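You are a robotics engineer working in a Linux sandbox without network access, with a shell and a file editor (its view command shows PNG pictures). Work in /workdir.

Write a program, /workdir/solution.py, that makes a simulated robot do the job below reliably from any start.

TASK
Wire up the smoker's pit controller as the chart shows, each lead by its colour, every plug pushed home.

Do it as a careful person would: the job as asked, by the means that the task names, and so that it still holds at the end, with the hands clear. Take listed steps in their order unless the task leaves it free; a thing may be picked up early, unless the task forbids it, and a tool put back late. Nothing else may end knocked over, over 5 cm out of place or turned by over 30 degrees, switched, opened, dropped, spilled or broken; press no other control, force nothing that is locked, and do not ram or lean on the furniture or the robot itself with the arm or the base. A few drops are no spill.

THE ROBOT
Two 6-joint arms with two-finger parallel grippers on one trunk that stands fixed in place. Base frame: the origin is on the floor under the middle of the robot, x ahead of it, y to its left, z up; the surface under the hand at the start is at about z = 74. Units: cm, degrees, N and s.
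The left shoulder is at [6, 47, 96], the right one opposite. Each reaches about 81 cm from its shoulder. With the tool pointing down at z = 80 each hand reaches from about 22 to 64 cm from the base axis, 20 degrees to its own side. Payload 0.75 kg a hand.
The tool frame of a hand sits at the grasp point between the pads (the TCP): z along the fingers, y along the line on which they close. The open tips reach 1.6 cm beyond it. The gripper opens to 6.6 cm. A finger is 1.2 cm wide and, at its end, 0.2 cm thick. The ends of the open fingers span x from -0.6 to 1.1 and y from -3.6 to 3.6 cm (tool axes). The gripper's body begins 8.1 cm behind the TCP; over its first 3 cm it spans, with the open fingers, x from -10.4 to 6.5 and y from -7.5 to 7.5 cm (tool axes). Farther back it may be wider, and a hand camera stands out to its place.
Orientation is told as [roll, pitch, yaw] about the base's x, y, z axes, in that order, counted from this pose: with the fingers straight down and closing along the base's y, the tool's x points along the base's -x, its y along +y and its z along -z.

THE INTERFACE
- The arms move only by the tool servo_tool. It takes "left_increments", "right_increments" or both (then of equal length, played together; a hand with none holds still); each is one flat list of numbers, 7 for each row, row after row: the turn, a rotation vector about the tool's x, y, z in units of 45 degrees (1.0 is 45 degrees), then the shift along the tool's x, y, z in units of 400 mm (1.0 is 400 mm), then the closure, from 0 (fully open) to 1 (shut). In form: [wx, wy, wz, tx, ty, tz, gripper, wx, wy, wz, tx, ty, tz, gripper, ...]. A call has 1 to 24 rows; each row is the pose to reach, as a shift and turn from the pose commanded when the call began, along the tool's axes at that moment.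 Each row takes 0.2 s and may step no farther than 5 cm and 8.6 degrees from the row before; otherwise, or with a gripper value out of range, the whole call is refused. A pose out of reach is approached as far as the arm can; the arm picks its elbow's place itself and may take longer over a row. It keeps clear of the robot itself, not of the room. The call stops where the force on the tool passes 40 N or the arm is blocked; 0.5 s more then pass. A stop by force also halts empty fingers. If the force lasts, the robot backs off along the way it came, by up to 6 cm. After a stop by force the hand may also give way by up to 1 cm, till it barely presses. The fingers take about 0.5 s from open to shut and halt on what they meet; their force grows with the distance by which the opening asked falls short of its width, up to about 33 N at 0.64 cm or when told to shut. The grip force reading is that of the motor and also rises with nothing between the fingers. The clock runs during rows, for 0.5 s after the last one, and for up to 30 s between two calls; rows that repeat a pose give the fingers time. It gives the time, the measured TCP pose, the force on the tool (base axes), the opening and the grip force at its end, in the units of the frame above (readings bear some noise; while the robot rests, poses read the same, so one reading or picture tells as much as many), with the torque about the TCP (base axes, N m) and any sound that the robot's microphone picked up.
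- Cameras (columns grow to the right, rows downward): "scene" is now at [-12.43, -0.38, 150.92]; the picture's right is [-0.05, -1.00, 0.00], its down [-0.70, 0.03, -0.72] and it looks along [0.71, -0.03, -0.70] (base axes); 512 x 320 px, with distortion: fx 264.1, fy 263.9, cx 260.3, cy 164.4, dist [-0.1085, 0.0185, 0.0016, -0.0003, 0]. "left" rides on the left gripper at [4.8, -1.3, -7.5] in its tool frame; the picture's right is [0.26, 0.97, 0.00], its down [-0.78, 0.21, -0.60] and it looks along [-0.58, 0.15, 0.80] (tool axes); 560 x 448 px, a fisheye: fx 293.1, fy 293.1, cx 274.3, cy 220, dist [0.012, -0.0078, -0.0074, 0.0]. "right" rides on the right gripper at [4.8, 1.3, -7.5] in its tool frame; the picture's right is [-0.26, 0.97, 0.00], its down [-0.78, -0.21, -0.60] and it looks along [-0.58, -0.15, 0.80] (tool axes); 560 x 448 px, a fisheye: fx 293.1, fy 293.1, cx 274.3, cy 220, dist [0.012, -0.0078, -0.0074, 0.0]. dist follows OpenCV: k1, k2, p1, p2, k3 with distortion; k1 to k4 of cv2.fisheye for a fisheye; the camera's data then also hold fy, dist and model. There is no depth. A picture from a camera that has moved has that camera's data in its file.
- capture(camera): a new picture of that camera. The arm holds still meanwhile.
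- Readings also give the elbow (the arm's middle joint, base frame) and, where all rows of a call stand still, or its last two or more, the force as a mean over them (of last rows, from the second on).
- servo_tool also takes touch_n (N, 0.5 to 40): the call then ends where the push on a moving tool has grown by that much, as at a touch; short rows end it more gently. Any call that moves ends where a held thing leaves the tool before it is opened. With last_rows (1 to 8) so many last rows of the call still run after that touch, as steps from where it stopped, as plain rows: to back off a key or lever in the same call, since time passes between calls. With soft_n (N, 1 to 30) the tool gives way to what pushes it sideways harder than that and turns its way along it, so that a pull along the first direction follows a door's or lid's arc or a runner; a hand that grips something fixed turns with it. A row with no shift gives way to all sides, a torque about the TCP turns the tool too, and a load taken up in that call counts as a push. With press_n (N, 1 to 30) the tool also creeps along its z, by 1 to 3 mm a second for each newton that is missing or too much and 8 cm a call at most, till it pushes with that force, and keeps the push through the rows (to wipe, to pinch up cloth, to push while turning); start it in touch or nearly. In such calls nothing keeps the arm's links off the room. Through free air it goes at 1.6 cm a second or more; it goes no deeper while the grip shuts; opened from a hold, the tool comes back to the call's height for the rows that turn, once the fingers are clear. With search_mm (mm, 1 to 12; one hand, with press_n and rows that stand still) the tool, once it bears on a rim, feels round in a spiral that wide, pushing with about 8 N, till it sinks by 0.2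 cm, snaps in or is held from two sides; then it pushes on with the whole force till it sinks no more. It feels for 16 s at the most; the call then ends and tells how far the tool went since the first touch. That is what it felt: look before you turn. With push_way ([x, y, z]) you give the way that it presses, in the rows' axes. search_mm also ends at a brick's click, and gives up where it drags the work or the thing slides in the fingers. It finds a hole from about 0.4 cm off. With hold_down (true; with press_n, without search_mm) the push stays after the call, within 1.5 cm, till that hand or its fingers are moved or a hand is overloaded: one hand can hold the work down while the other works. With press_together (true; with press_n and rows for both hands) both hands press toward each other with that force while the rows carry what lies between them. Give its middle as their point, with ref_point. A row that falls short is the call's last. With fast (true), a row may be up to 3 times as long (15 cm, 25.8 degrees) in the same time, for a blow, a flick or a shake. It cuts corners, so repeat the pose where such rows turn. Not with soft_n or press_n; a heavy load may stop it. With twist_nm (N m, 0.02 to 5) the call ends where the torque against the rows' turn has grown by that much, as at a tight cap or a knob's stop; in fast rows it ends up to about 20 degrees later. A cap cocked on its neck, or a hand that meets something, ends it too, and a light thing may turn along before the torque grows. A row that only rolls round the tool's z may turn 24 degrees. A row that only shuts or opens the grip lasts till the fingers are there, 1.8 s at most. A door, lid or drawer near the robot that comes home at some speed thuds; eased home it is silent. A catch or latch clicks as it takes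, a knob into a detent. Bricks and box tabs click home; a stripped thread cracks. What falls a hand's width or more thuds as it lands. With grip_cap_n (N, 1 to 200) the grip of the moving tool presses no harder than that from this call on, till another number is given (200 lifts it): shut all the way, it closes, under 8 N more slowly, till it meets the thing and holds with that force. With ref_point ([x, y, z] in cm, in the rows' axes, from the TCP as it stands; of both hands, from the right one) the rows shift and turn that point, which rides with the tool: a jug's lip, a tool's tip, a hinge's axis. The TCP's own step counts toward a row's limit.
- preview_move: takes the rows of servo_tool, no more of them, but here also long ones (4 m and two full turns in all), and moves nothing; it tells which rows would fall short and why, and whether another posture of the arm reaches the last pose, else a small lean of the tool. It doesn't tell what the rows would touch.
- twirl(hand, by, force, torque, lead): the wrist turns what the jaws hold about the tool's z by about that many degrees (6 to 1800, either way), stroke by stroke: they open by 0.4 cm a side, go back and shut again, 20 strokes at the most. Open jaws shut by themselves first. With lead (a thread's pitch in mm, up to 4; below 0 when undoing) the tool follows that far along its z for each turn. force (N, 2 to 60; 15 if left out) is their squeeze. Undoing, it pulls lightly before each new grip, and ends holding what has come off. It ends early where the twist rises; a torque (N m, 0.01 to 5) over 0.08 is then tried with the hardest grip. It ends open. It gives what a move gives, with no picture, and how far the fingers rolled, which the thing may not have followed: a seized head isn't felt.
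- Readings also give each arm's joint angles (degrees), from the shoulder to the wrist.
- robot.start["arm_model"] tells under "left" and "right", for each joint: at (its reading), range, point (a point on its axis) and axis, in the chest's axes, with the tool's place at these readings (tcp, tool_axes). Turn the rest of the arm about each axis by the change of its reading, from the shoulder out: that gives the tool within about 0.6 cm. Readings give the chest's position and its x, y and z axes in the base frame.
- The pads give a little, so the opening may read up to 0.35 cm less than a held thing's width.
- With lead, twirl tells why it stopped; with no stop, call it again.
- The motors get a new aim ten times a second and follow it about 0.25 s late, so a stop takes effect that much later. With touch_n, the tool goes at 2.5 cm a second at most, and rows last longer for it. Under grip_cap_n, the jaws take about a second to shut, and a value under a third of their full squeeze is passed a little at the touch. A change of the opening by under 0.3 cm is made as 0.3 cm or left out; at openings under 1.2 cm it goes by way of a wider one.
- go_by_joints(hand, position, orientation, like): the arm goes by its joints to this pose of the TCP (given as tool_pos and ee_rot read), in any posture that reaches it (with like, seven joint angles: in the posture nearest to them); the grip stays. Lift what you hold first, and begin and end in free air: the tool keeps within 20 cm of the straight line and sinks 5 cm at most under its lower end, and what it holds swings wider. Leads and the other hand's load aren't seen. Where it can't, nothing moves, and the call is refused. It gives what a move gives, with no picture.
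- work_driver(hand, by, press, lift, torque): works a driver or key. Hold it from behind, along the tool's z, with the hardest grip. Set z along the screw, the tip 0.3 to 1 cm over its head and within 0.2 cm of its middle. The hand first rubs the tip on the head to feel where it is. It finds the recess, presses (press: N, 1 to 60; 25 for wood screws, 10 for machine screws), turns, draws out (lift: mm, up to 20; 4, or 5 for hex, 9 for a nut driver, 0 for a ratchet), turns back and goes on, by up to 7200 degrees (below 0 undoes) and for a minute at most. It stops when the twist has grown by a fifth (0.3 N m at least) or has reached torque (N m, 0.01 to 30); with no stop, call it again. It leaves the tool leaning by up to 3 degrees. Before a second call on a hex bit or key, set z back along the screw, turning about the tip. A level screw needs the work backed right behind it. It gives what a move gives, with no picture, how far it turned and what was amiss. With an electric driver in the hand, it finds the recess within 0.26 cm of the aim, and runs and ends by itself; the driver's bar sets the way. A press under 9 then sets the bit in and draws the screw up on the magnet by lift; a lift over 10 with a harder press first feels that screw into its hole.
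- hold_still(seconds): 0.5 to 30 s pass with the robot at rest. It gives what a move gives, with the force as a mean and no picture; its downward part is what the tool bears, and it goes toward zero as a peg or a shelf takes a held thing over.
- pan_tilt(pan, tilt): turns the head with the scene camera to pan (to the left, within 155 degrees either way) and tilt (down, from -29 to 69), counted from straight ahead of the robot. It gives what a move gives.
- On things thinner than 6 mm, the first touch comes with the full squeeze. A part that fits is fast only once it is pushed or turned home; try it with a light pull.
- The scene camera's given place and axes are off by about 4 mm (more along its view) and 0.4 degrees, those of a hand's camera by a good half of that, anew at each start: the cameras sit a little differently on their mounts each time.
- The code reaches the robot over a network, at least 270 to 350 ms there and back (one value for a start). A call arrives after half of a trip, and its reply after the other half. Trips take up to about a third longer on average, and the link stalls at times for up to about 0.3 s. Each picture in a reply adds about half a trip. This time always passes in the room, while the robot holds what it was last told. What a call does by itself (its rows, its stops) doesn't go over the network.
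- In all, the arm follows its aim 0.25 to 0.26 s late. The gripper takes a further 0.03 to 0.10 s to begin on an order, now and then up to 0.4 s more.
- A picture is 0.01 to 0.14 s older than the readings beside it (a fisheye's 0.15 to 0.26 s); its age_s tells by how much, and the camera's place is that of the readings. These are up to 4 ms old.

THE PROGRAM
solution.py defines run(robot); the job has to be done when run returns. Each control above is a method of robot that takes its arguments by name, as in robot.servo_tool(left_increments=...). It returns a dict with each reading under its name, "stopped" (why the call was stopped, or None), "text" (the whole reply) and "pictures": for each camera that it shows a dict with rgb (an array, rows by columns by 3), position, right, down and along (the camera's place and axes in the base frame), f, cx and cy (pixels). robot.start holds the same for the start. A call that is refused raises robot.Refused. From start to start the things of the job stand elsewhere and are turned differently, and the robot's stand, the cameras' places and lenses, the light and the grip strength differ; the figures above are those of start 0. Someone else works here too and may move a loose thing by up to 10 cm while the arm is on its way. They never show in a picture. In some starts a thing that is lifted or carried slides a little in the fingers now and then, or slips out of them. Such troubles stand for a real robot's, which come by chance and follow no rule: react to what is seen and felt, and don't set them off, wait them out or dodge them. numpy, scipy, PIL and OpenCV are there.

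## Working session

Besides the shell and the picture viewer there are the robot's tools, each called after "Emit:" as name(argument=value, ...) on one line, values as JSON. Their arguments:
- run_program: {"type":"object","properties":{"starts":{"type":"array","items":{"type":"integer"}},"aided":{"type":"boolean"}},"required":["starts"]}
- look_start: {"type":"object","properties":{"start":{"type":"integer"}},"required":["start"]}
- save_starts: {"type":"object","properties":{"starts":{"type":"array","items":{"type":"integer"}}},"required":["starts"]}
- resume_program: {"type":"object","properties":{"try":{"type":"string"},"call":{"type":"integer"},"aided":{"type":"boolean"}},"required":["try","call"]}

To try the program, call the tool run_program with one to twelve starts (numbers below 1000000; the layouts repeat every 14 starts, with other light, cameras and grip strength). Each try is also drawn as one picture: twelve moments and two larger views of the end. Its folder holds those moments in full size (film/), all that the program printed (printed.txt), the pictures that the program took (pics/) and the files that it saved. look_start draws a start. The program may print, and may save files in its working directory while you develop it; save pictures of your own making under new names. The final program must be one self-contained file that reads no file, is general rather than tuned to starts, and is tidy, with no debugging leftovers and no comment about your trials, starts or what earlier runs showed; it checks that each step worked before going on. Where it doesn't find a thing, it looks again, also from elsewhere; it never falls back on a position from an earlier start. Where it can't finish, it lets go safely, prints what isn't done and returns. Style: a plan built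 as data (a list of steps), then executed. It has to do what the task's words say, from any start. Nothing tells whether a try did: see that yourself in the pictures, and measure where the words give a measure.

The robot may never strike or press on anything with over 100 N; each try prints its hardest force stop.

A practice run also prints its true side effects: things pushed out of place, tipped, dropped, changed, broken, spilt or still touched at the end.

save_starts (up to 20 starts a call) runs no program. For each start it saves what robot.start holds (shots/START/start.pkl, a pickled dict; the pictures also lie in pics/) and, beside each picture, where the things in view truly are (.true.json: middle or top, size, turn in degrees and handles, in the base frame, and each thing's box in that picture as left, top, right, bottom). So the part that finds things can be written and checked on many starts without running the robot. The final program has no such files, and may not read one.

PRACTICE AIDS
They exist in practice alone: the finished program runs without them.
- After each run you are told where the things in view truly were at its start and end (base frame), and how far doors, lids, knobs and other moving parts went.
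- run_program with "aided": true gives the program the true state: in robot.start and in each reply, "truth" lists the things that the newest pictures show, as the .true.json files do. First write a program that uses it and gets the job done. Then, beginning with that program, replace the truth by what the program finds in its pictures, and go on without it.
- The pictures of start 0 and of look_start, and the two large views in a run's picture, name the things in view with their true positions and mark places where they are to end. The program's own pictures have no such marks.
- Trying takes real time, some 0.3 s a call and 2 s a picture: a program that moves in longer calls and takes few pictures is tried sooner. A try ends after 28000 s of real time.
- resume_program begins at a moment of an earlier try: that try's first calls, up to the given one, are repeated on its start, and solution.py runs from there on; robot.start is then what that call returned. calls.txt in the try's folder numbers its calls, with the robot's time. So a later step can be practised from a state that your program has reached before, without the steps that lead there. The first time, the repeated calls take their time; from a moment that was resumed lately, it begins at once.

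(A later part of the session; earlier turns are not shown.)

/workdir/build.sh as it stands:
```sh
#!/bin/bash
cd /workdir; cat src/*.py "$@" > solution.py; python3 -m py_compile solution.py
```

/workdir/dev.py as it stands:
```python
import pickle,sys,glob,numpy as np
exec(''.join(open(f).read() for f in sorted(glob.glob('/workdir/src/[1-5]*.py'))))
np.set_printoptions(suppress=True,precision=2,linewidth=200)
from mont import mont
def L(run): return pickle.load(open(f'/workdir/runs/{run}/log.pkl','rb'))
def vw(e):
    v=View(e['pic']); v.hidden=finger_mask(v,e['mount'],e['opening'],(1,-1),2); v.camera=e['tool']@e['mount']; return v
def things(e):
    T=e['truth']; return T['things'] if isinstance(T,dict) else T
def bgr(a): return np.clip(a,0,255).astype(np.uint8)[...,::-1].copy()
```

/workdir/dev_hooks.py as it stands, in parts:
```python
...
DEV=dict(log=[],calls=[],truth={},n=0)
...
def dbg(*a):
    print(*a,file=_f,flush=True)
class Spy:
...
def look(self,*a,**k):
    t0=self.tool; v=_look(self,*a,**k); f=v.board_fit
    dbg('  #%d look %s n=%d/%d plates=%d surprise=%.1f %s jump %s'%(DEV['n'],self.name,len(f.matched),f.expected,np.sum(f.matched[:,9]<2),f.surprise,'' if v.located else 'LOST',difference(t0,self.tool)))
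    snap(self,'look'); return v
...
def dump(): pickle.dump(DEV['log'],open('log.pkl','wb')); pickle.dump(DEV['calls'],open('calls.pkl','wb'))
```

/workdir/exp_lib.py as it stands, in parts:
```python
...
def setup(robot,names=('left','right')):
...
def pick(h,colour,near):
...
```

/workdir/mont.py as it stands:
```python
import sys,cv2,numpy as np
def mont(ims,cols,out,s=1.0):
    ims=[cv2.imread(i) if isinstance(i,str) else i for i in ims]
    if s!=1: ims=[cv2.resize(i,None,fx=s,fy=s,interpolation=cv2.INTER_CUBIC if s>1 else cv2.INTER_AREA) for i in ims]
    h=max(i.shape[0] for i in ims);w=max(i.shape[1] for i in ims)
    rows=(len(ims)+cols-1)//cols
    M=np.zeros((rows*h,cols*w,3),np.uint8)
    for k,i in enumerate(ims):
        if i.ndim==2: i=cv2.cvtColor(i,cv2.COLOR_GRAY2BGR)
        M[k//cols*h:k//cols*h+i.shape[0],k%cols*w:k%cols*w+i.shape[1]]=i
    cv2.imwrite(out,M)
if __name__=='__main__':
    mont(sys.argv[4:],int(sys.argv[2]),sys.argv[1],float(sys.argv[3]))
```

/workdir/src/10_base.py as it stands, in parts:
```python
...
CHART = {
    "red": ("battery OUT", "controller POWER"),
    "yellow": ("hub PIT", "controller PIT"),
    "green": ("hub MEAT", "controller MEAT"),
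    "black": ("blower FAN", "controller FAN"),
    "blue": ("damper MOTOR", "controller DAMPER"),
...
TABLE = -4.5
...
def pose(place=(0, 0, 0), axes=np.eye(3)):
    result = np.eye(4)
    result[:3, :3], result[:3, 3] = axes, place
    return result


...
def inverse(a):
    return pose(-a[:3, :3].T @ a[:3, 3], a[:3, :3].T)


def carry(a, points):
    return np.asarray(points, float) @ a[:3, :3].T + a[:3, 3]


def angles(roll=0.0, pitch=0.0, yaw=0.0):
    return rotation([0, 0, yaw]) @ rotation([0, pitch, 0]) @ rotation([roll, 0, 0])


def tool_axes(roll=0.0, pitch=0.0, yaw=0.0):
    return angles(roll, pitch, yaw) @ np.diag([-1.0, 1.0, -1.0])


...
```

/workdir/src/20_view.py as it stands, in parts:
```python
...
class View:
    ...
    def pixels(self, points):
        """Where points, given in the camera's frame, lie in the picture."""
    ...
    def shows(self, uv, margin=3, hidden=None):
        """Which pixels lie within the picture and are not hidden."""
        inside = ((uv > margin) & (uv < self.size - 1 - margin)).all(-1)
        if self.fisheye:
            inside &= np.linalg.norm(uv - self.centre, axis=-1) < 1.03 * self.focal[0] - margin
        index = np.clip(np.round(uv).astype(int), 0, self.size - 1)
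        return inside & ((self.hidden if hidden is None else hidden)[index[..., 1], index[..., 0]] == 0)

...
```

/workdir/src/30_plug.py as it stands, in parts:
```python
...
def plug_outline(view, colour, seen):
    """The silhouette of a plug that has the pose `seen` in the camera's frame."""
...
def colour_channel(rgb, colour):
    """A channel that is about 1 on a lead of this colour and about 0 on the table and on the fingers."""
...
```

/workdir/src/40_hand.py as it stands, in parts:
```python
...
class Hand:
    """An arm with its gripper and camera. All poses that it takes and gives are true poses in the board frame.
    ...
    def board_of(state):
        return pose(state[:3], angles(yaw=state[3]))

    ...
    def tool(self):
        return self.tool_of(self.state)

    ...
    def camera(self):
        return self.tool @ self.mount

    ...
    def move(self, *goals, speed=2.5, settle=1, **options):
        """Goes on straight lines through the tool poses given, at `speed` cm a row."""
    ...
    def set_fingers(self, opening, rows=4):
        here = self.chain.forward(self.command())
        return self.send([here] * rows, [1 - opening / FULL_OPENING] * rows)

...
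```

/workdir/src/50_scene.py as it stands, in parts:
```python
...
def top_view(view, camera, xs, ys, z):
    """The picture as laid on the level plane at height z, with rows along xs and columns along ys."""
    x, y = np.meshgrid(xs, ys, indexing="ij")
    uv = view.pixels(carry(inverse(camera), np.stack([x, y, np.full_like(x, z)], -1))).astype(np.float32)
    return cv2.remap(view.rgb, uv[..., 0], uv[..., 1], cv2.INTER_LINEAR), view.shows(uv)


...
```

View /workdir/v/a.png

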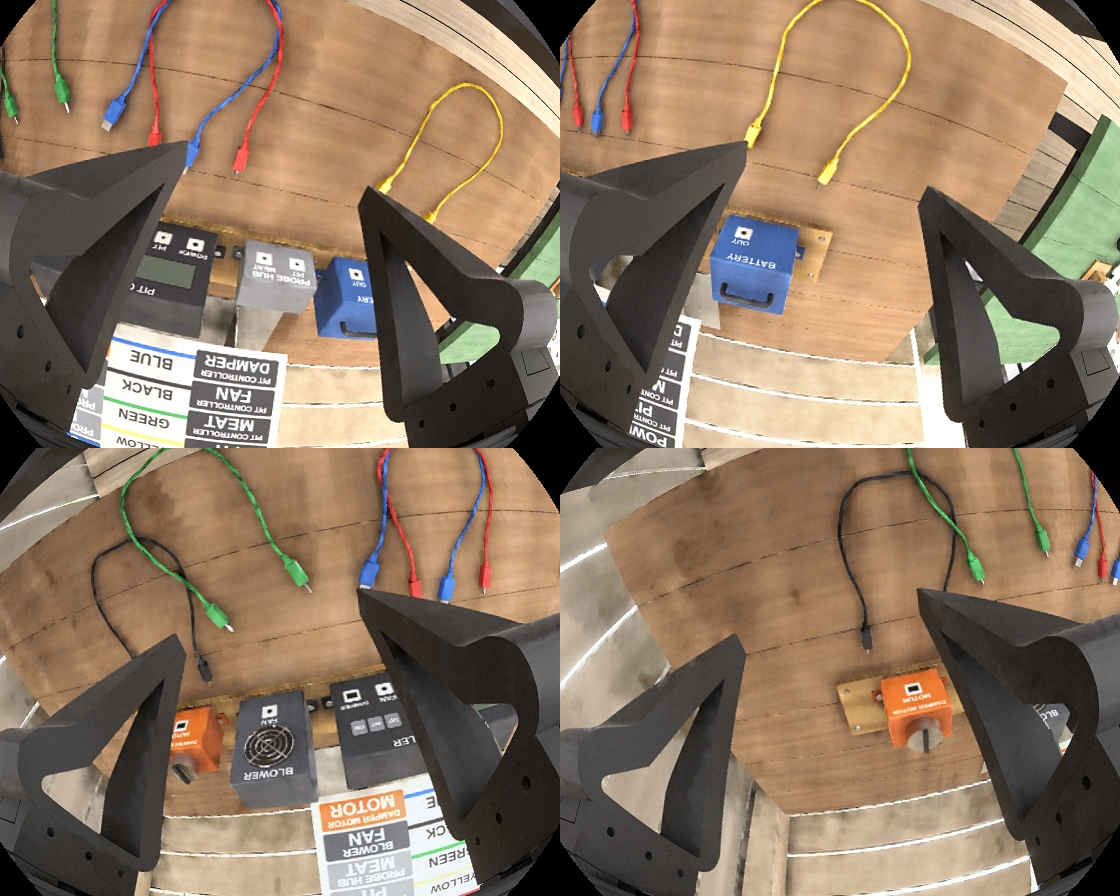

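```bash
cd /workdir; python3 - <<'E'
from dev import *
ims=[]
for s in (14,16,17,18,19,20,21,22,23,24,25,15):
    l=[e for e in L(f'009_start{s}') if e['tag']=='survey']
    if s==20: l=l[:2]
    st=0.085;xs=np.arange(-2,-29,-st);ys=np.arange(33,-42,-st)
    best=np.full((len(xs),len(ys)),1e9);out=np.zeros((len(xs),len(ys),3))
    for e in l:
        v=vw(e);v.rgb=e['pic']['rgb'].astype(np.float32)
        x,y=np.meshgrid(xs,ys,indexing='ij');im,ok=top_view(v,v.camera,xs,ys,TABLE+.3)
        d=np.hypot(x-v.camera[0,3],y-v.camera[1,3])+1e9*~ok;m=d<best;out[m]=im[m];best[m]=d[m]
    im=bgr(out);cv2.putText(im,str(s%14),(5,20),0,.7,(255,255,255),2);ims.append(im)
mont(ims,2,'v/a.png')
E
```

```text
(no output)
```

View /workdir/v/a.png

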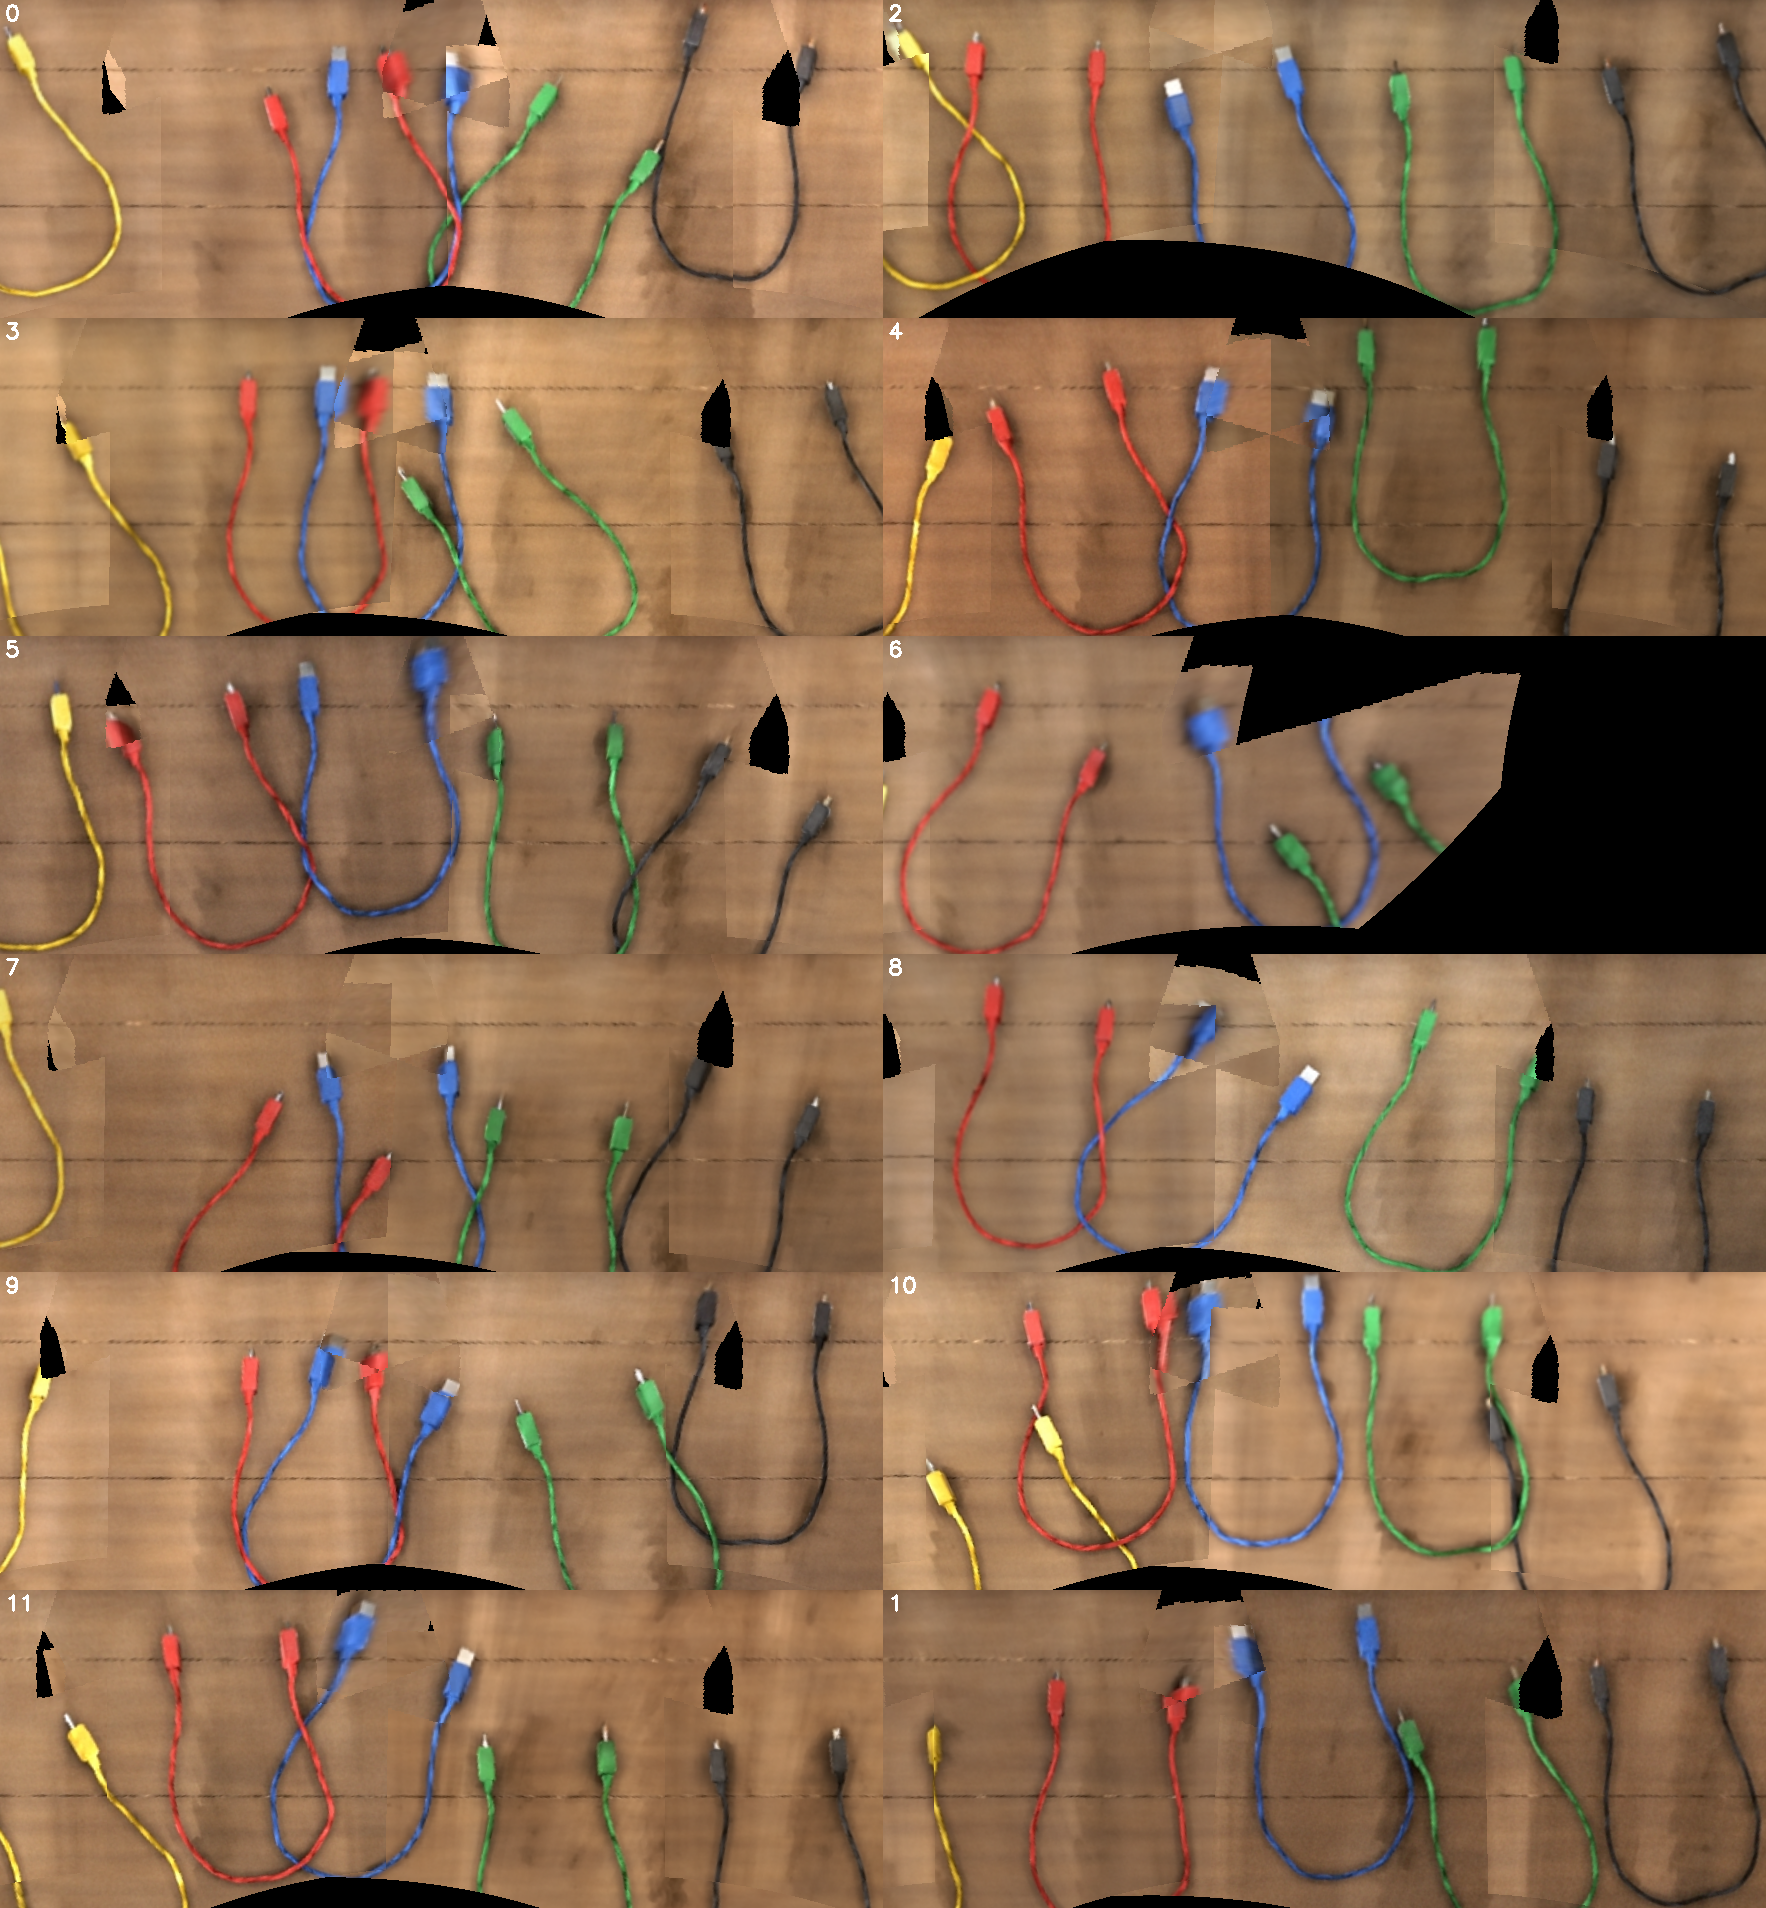

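```bash
cd /workdir
cat > exp4.py <<'E'
def shot(robot,tag):
    robot.capture(camera='scene'); DEV['log'].append(dict(tag='scene',pic=DEV['pic'],truth=DEV['truth']))
    T=DEV['truth']; T=T['things'] if isinstance(T,dict) else T
    dbg(tag,[(t['name'][:3],t['centre'],t['yaw']+90,t['tilt']) for t in T if 'plug' in t['name'] and t['name'][:3] in('red','blu')])
def run(robot):
    robot=Spy(robot)
    try:
        H=setup(robot,('left',));h=H['left'];colour='red'
        robot.pan_tilt(pan=0,tilt=45)
        h.move(pose([-15,10,8],tool_axes(pitch=-25)));h.look()
        held=pick(h,colour,[42.2,14.4])
        P=h.tool@held;p=P[:3,3]
        for k,(z,pitch) in enumerate(((8,0),(15,-10),(22,-20),(29,-30),(36,-40),(43,-45))):
            h.move(pose([-14,p[1],z],angles(pitch=pitch,yaw=-10))@inverse(held),speed=1.5);shot(robot,'up%d'%z);dbg(h.force)
        for x,y,z,pitch in ((-8,12,43,-45),(-8,12,36,-40),(-13,14,28,-30),(-20,18,20,-20),(-22,26,12,-10),(-14,30,5,0),(-6,30.7,0,0)):
            h.move(pose([x,y,z],angles(pitch=pitch))@inverse(held),speed=1.5);shot(robot,'down%d'%z)
        h.move(pose([-10,30.7,TABLE+.7])@inverse(held),speed=1);h.set_fingers(3);h.move(pose([0,0,6])@h.tool)
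        h.move(inverse(h.board_of(h.state))@pose([30,46*h.side,96],tool_axes()));shot(robot,'end')
    finally: dump()
E
./build.sh dev_hooks.py exp_lib.py exp4.py
```

```text
(no output)
```

Emit:
run_program(starts=[0], aided=true)

```text
start 0: the program ran to its end; ended at 107 s after 60 calls; force stops 0; side effects: none; picture: runs/010_start0/film.png
truly, at the start (base frame, cm): yellow lead middle [34.3, 34.9, 74.3]; yellow plug middle [42.6, 45.0, 74.6], turned -62.0 degrees; yellow plug middle [47.4, 36.2, 74.6], turned -62.0 degrees; red lead middle [32.7, 5.7, 74.6]; red plug middle [42.2, 14.4, 74.6], turned -71.0 degrees; red plug middle [45.8, 5.0, 74.6], turned -72.0 degrees; blue lead middle [33.0, 5.4, 74.5]; blue plug middle [45.3, 9.3, 74.6], turned -91.0 degrees; blue plug middle [44.7, -0.7, 74.7], turned -95.0 degrees; green lead middle [30.6, -5.8, 74.3]; green plug middle [43.4, -8.3, 74.6], turned -123.0 degrees; green plug middle [38.0, -16.7, 74.6], turned -123.0 degrees; black lead middle [35.9, -23.4, 74.3]; black plug middle [49.1, -20.7, 74.6], turned -107.0 degrees; black plug middle [46.3, -30.3, 74.6], turned -107.0 degrees; wiring chart middle [78.1, 6.1, 91.8], turned -86.0 degrees
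truly, at the end (base frame, cm): yellow lead middle [34.2, 34.9, 74.3]; yellow plug middle [42.6, 45.0, 74.6], turned -62.0 degrees; red lead middle [34.0, 30.7, 74.5]; red plug middle [44.9, 35.6, 75.8], turned -107.0 degrees; red plug middle [42.0, 14.8, 75.1], turned -157.0 degrees; blue lead middle [35.9, 20.2, 74.4]; blue plug middle [46.4, 11.2, 74.8], turned 47.0 degrees; blue plug middle [38.6, 12.2, 74.6], turned 1.0 degrees; green lead middle [30.6, -5.8, 74.3]; green plug middle [43.4, -8.3, 74.6], turned -123.0 degrees; green plug middle [38.0, -16.7, 74.6], turned -123.0 degrees; black lead middle [35.9, -23.4, 74.3]; black plug middle [49.1, -20.7, 74.6], turned -107.0 degrees; black plug middle [46.3, -30.3, 74.6], turned -107.0 degrees
```

```bash
cd /workdir; grep -E '^(up|down|end|   #)' runs/010_start0/dbg.txt | cut -c1-260; python3 - <<'E'
from dev import *
l=[e for e in L('010_start0') if e['tag']=='scene']
mont([bgr(e['pic']['rgb'][40:250,110:340]) for e in l],5,'v/a.png',1.7)
E
```

```text
up8 [('red', [40.0, 14.8, 86.7], -9.0, 89), ('red', [45.8, 5.0, 74.7], 18.0, 90), ('blu', [45.3, 9.3, 74.6], -3.0, 90), ('blu', [44.7, -0.7, 74.6], -6.0, 90)]
up15 [('red', [40.2, 15.2, 93.6], -9.0, 100), ('red', [46.0, 4.5, 74.9], 18.0, 89), ('blu', [45.3, 9.3, 74.6], -4.0, 90), ('blu', [44.5, -0.7, 74.6], -19.0, 90)]
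up22 [('red', [40.0, 15.1, 100.5], -9.0, 110), ('red', [46.5, 3.5, 74.7], -82.0, 88), ('blu', [45.3, 9.3, 74.6], -17.0, 90), ('blu', [44.0, -0.1, 74.6], -39.0, 90)]
up29 [('red', [40.1, 15.1, 107.7], -10.0, 120), ('red', [46.5, 3.7, 74.9], 258.0, 78), ('blu', [45.3, 9.4, 74.6], -26.0, 90), ('blu', [44.2, 2.3, 75.0], 43.0, 81)]
up36 [('red', [40.0, 15.1, 114.5], -9.0, 130), ('red', [45.0, 5.0, 75.4], 211.0, 56), ('blu', [45.8, 10.1, 74.8], 14.0, 90), ('blu', [43.3, 4.2, 75.6], 37.0, 64)]
up43 [('red', [40.1, 15.0, 121.6], -9.0, 134), ('red', [39.5, 12.8, 76.9], 183.0, 14), ('blu', [45.8, 10.1, 74.8], 27.0, 90), ('blu', [39.1, 10.6, 76.4], 66.0, 30)]
down43 [('red', [46.0, 17.4, 121.7], 0.0, 135), ('red', [40.3, 13.5, 77.1], 180.0, 6), ('blu', [45.9, 10.1, 74.8], 203.0, 90), ('blu', [39.4, 11.5, 76.4], 56.0, 26)]
down36 [('red', [46.2, 17.3, 114.5], 1.0, 129), ('red', [38.8, 14.6, 75.7], 177.0, 45), ('blu', [45.9, 10.1, 74.8], 155.0, 90), ('blu', [38.1, 12.3, 75.8], 56.0, 60)]
down28 [('red', [41.1, 18.9, 106.6], 0.0, 119), ('red', [40.5, 14.0, 75.0], 144.0, 80), ('blu', [46.5, 11.0, 74.6], 138.0, 90), ('blu', [38.6, 12.4, 74.7], 81.0, 88)]
down20 [('red', [34.1, 23.3, 98.7], 1.0, 110), ('red', [40.4, 14.1, 74.9], 116.0, 87), ('blu', [46.5, 11.1, 74.7], 138.0, 93), ('blu', [38.6, 12.3, 74.6], 85.0, 90)]
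down12 [('red', [32.0, 31.1, 90.5], 0.0, 100), ('red', [40.3, 13.9, 74.9], 112.0, 89), ('blu', [46.5, 11.1, 74.6], 137.0, 90), ('blu', [38.5, 12.2, 74.6], 88.0, 90)]
down5 [('red', [40.0, 34.9, 83.7], 1.0, 90), ('red', [40.3, 14.0, 74.9], 112.0, 89), ('blu', [46.5, 11.1, 74.6], 137.0, 90), ('blu', [38.5, 12.2, 74.6], 88.0, 90)]
down0 [('red', [48.2, 35.9, 78.3], 0.0, 89), ('red', [41.9, 14.7, 75.0], -79.0, 84), ('blu', [46.4, 11.2, 74.8], 137.0, 97), ('blu', [38.5, 12.2, 74.6], 88.0, 90)]
end [('red', [44.9, 35.6, 75.8], -17.0, 99), ('red', [42.0, 14.8, 75.1], -67.0, 88), ('blu', [46.4, 11.2, 74.8], 137.0, 97), ('blu', [38.6, 12.2, 74.6], 91.0, 90)]
```

View /workdir/v/a.png

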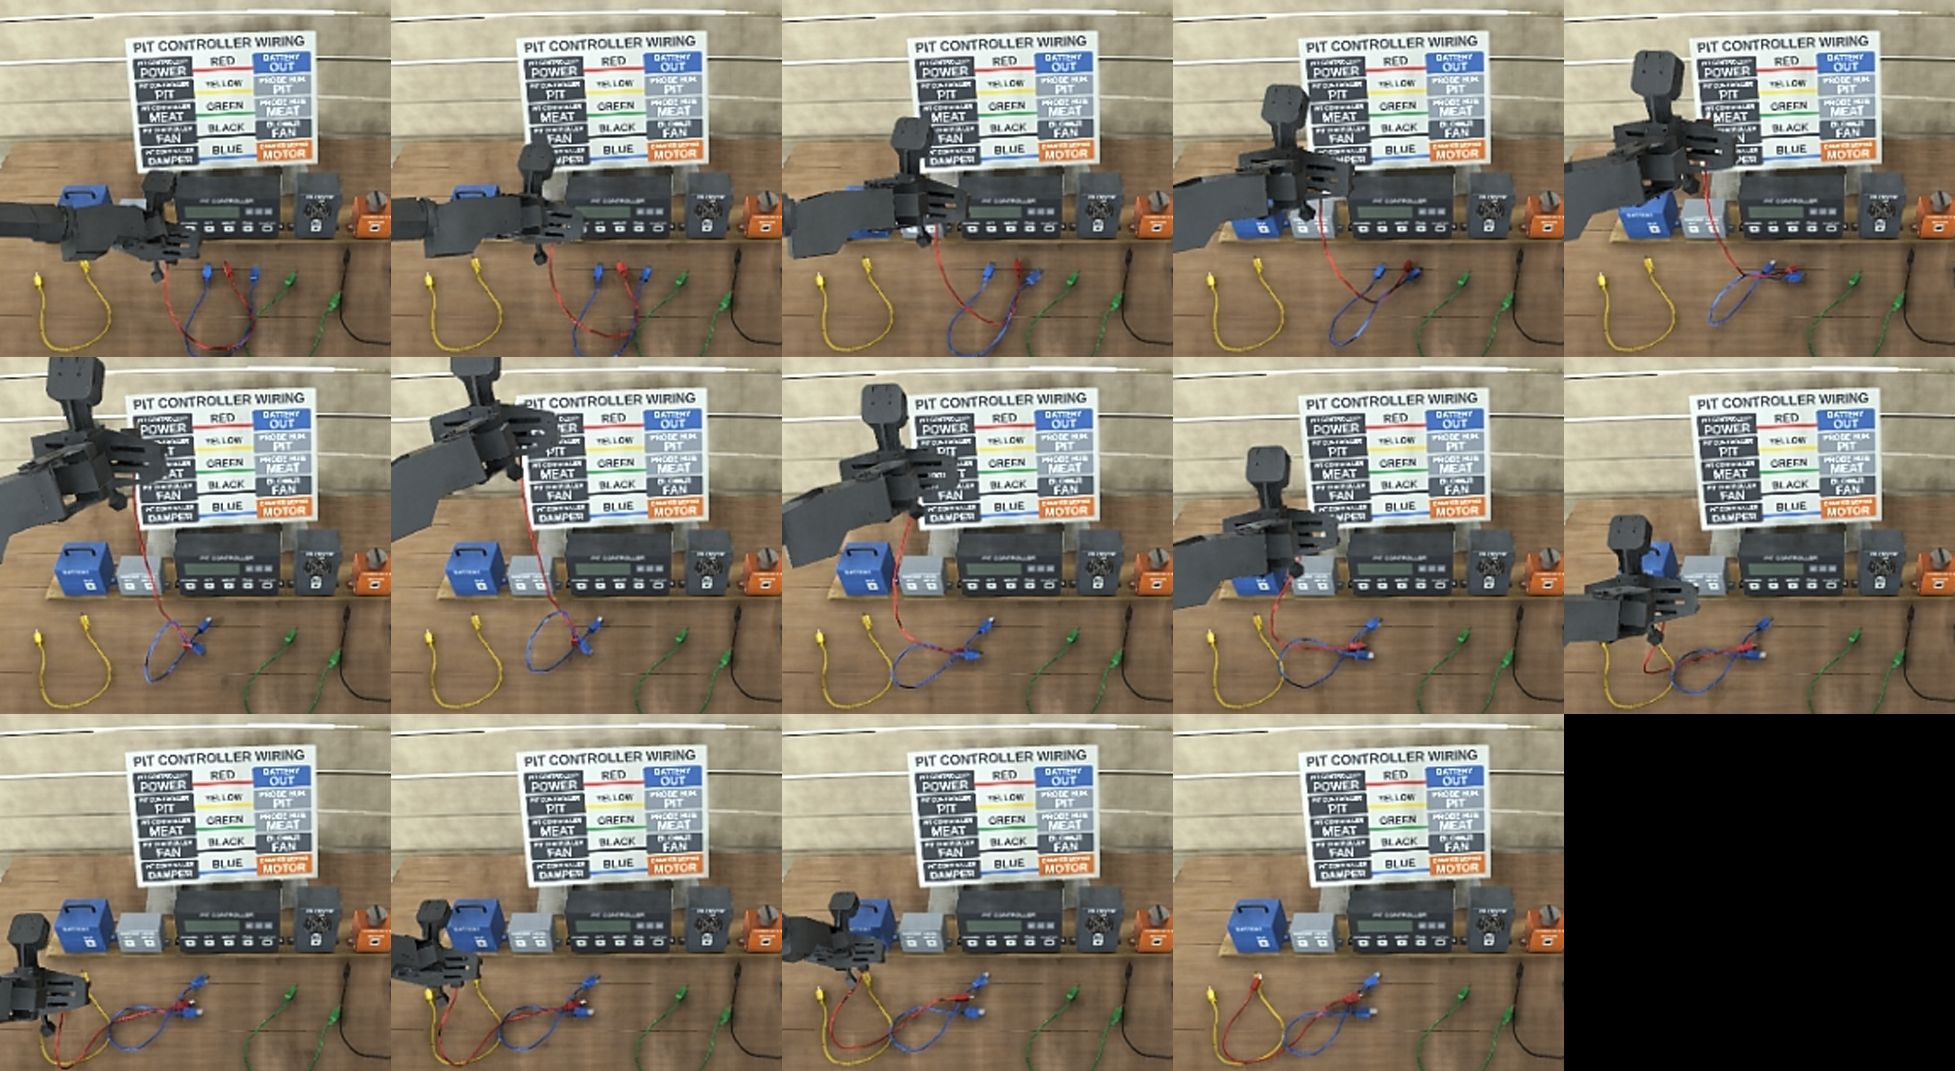

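```bash
cd /workdir
python3 - <<'E'
from dev import *
D={c:[] for c in list(CHART)+['table']}
for s in range(14,26):
    for e in [e for e in L(f'009_start{s}') if e['tag'] in('survey','look')]:
        if s==20 and e['hand']=='right':continue
        v=vw(e);B=Hand.board_of(e['state'])
        im,ok=top_view(v,v.camera,np.arange(-25,-2,.5),np.arange(-45,45,.5),TABLE);tb=np.median(im[ok],0);D['table'].append(np.r_[tb,tb])
        for t in things(e):
            c=t['name'].split()[0]
            if 'plug' not in t['name']:continue
            P=carry(inverse(B),t['centre']);uv=v.pixels(carry(inverse(v.camera),P))
            if not v.shows(uv,15):continue
            u,w=np.round(uv).astype(int);p=v.rgb[w-12:w+13,u-12:u+13]
            ch=cv2.GaussianBlur(colour_channel(p,c)-(np.log(p.sum(-1))*.5+2*np.abs(np.log((p[...,1]+9)/(p[...,2]+9))) if c=='black' else 0),(0,0),2.5);i=np.unravel_index(ch.argmax(),ch.shape)
            D[c].append(np.r_[p[i],tb])
im=np.full((700,900,3),255,np.uint8)
for c,d in D.items():
    d=np.array(d);l=np.log(d+12)
    print(c,len(d),'rgb',np.percentile(d[:,:3],[3,50,97],axis=0).round().tolist(),'logR/G',np.percentile(l[:,0]-l[:,1],[3,50,97]),'logG/B',np.percentile(l[:,1]-l[:,2],[3,50,97]),'rel',np.percentile(d[:,:3].sum(1)/d[:,3:].sum(1),[3,50,97]))
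    for r in d:
        ch=r[:3]/r[:3].sum();cv2.circle(im,(int(300+900*(ch[0]-ch[1])),int(350-900*(ch[0]+ch[1]-2*ch[2])/1.732*.7)),2,tuple(int(x) for x in r[2::-1]),-1)
ims=[]
for e in [e for e in L('008_start0') if e['tag']=='held'][:6:2]:
    v=vw(e);s=inverse(e['mount'])@e['held'];rows=plug_outline(v,'red',s);uv=v.pixels(carry(s,rows[:,:3]))
    o=cv2.resize(bgr(e['pic']['rgb'][110:230,230:330]),None,fx=5.5,fy=5.5,interpolation=cv2.INTER_CUBIC)
    for p in uv: cv2.circle(o,tuple(np.round((p-[230,110]+.5)*5.5-.5).astype(int)),1,(255,255,0),-1)
    ims.append(o)
cv2.imwrite('v/a.png',np.hstack([im[20:680]]+ims[:2]))
E
```

```text
red 117 rgb [[145.0, 37.0, 25.0], [212.0, 66.0, 58.0], [252.0, 91.0, 82.0]] logR/G [0.89 1.06 1.21] logG/B [0.06 0.12 0.22] rel [0.57 0.89 1.09]
yellow 82 rgb [[122.0, 86.0, 10.0], [196.0, 159.0, 37.0], [255.0, 245.0, 114.0]] logR/G [0.03 0.2  0.31] logG/B [0.69 1.26 1.67] rel [0.67 1.03 1.63]
green 97 rgb [[56.0, 118.0, 62.0], [78.0, 158.0, 87.0], [110.0, 216.0, 123.0]] logR/G [-0.78 -0.64 -0.51] logG/B [0.47 0.55 0.63] rel [0.67 0.91 1.1 ]
black 85 rgb [[37.0, 35.0, 33.0], [58.0, 57.0, 55.0], [98.0, 92.0, 93.0]] logR/G [-0.02  0.04  0.1 ] logG/B [-0.03  0.01  0.09] rel [0.3  0.48 0.65]
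blue 110 rgb [[39.0, 64.0, 123.0], [68.0, 110.0, 194.0], [93.0, 143.0, 249.0]] logR/G [-0.54 -0.43 -0.3 ] logG/B [-0.61 -0.53 -0.43] rel [0.64 1.   1.23]
table 115 rgb [[125.0, 93.0, 64.0], [159.0, 120.0, 89.0], [199.0, 153.0, 112.0]] logR/G [0.19 0.25 0.33] logG/B [0.23 0.28 0.34] rel [1. 1. 1.]
```

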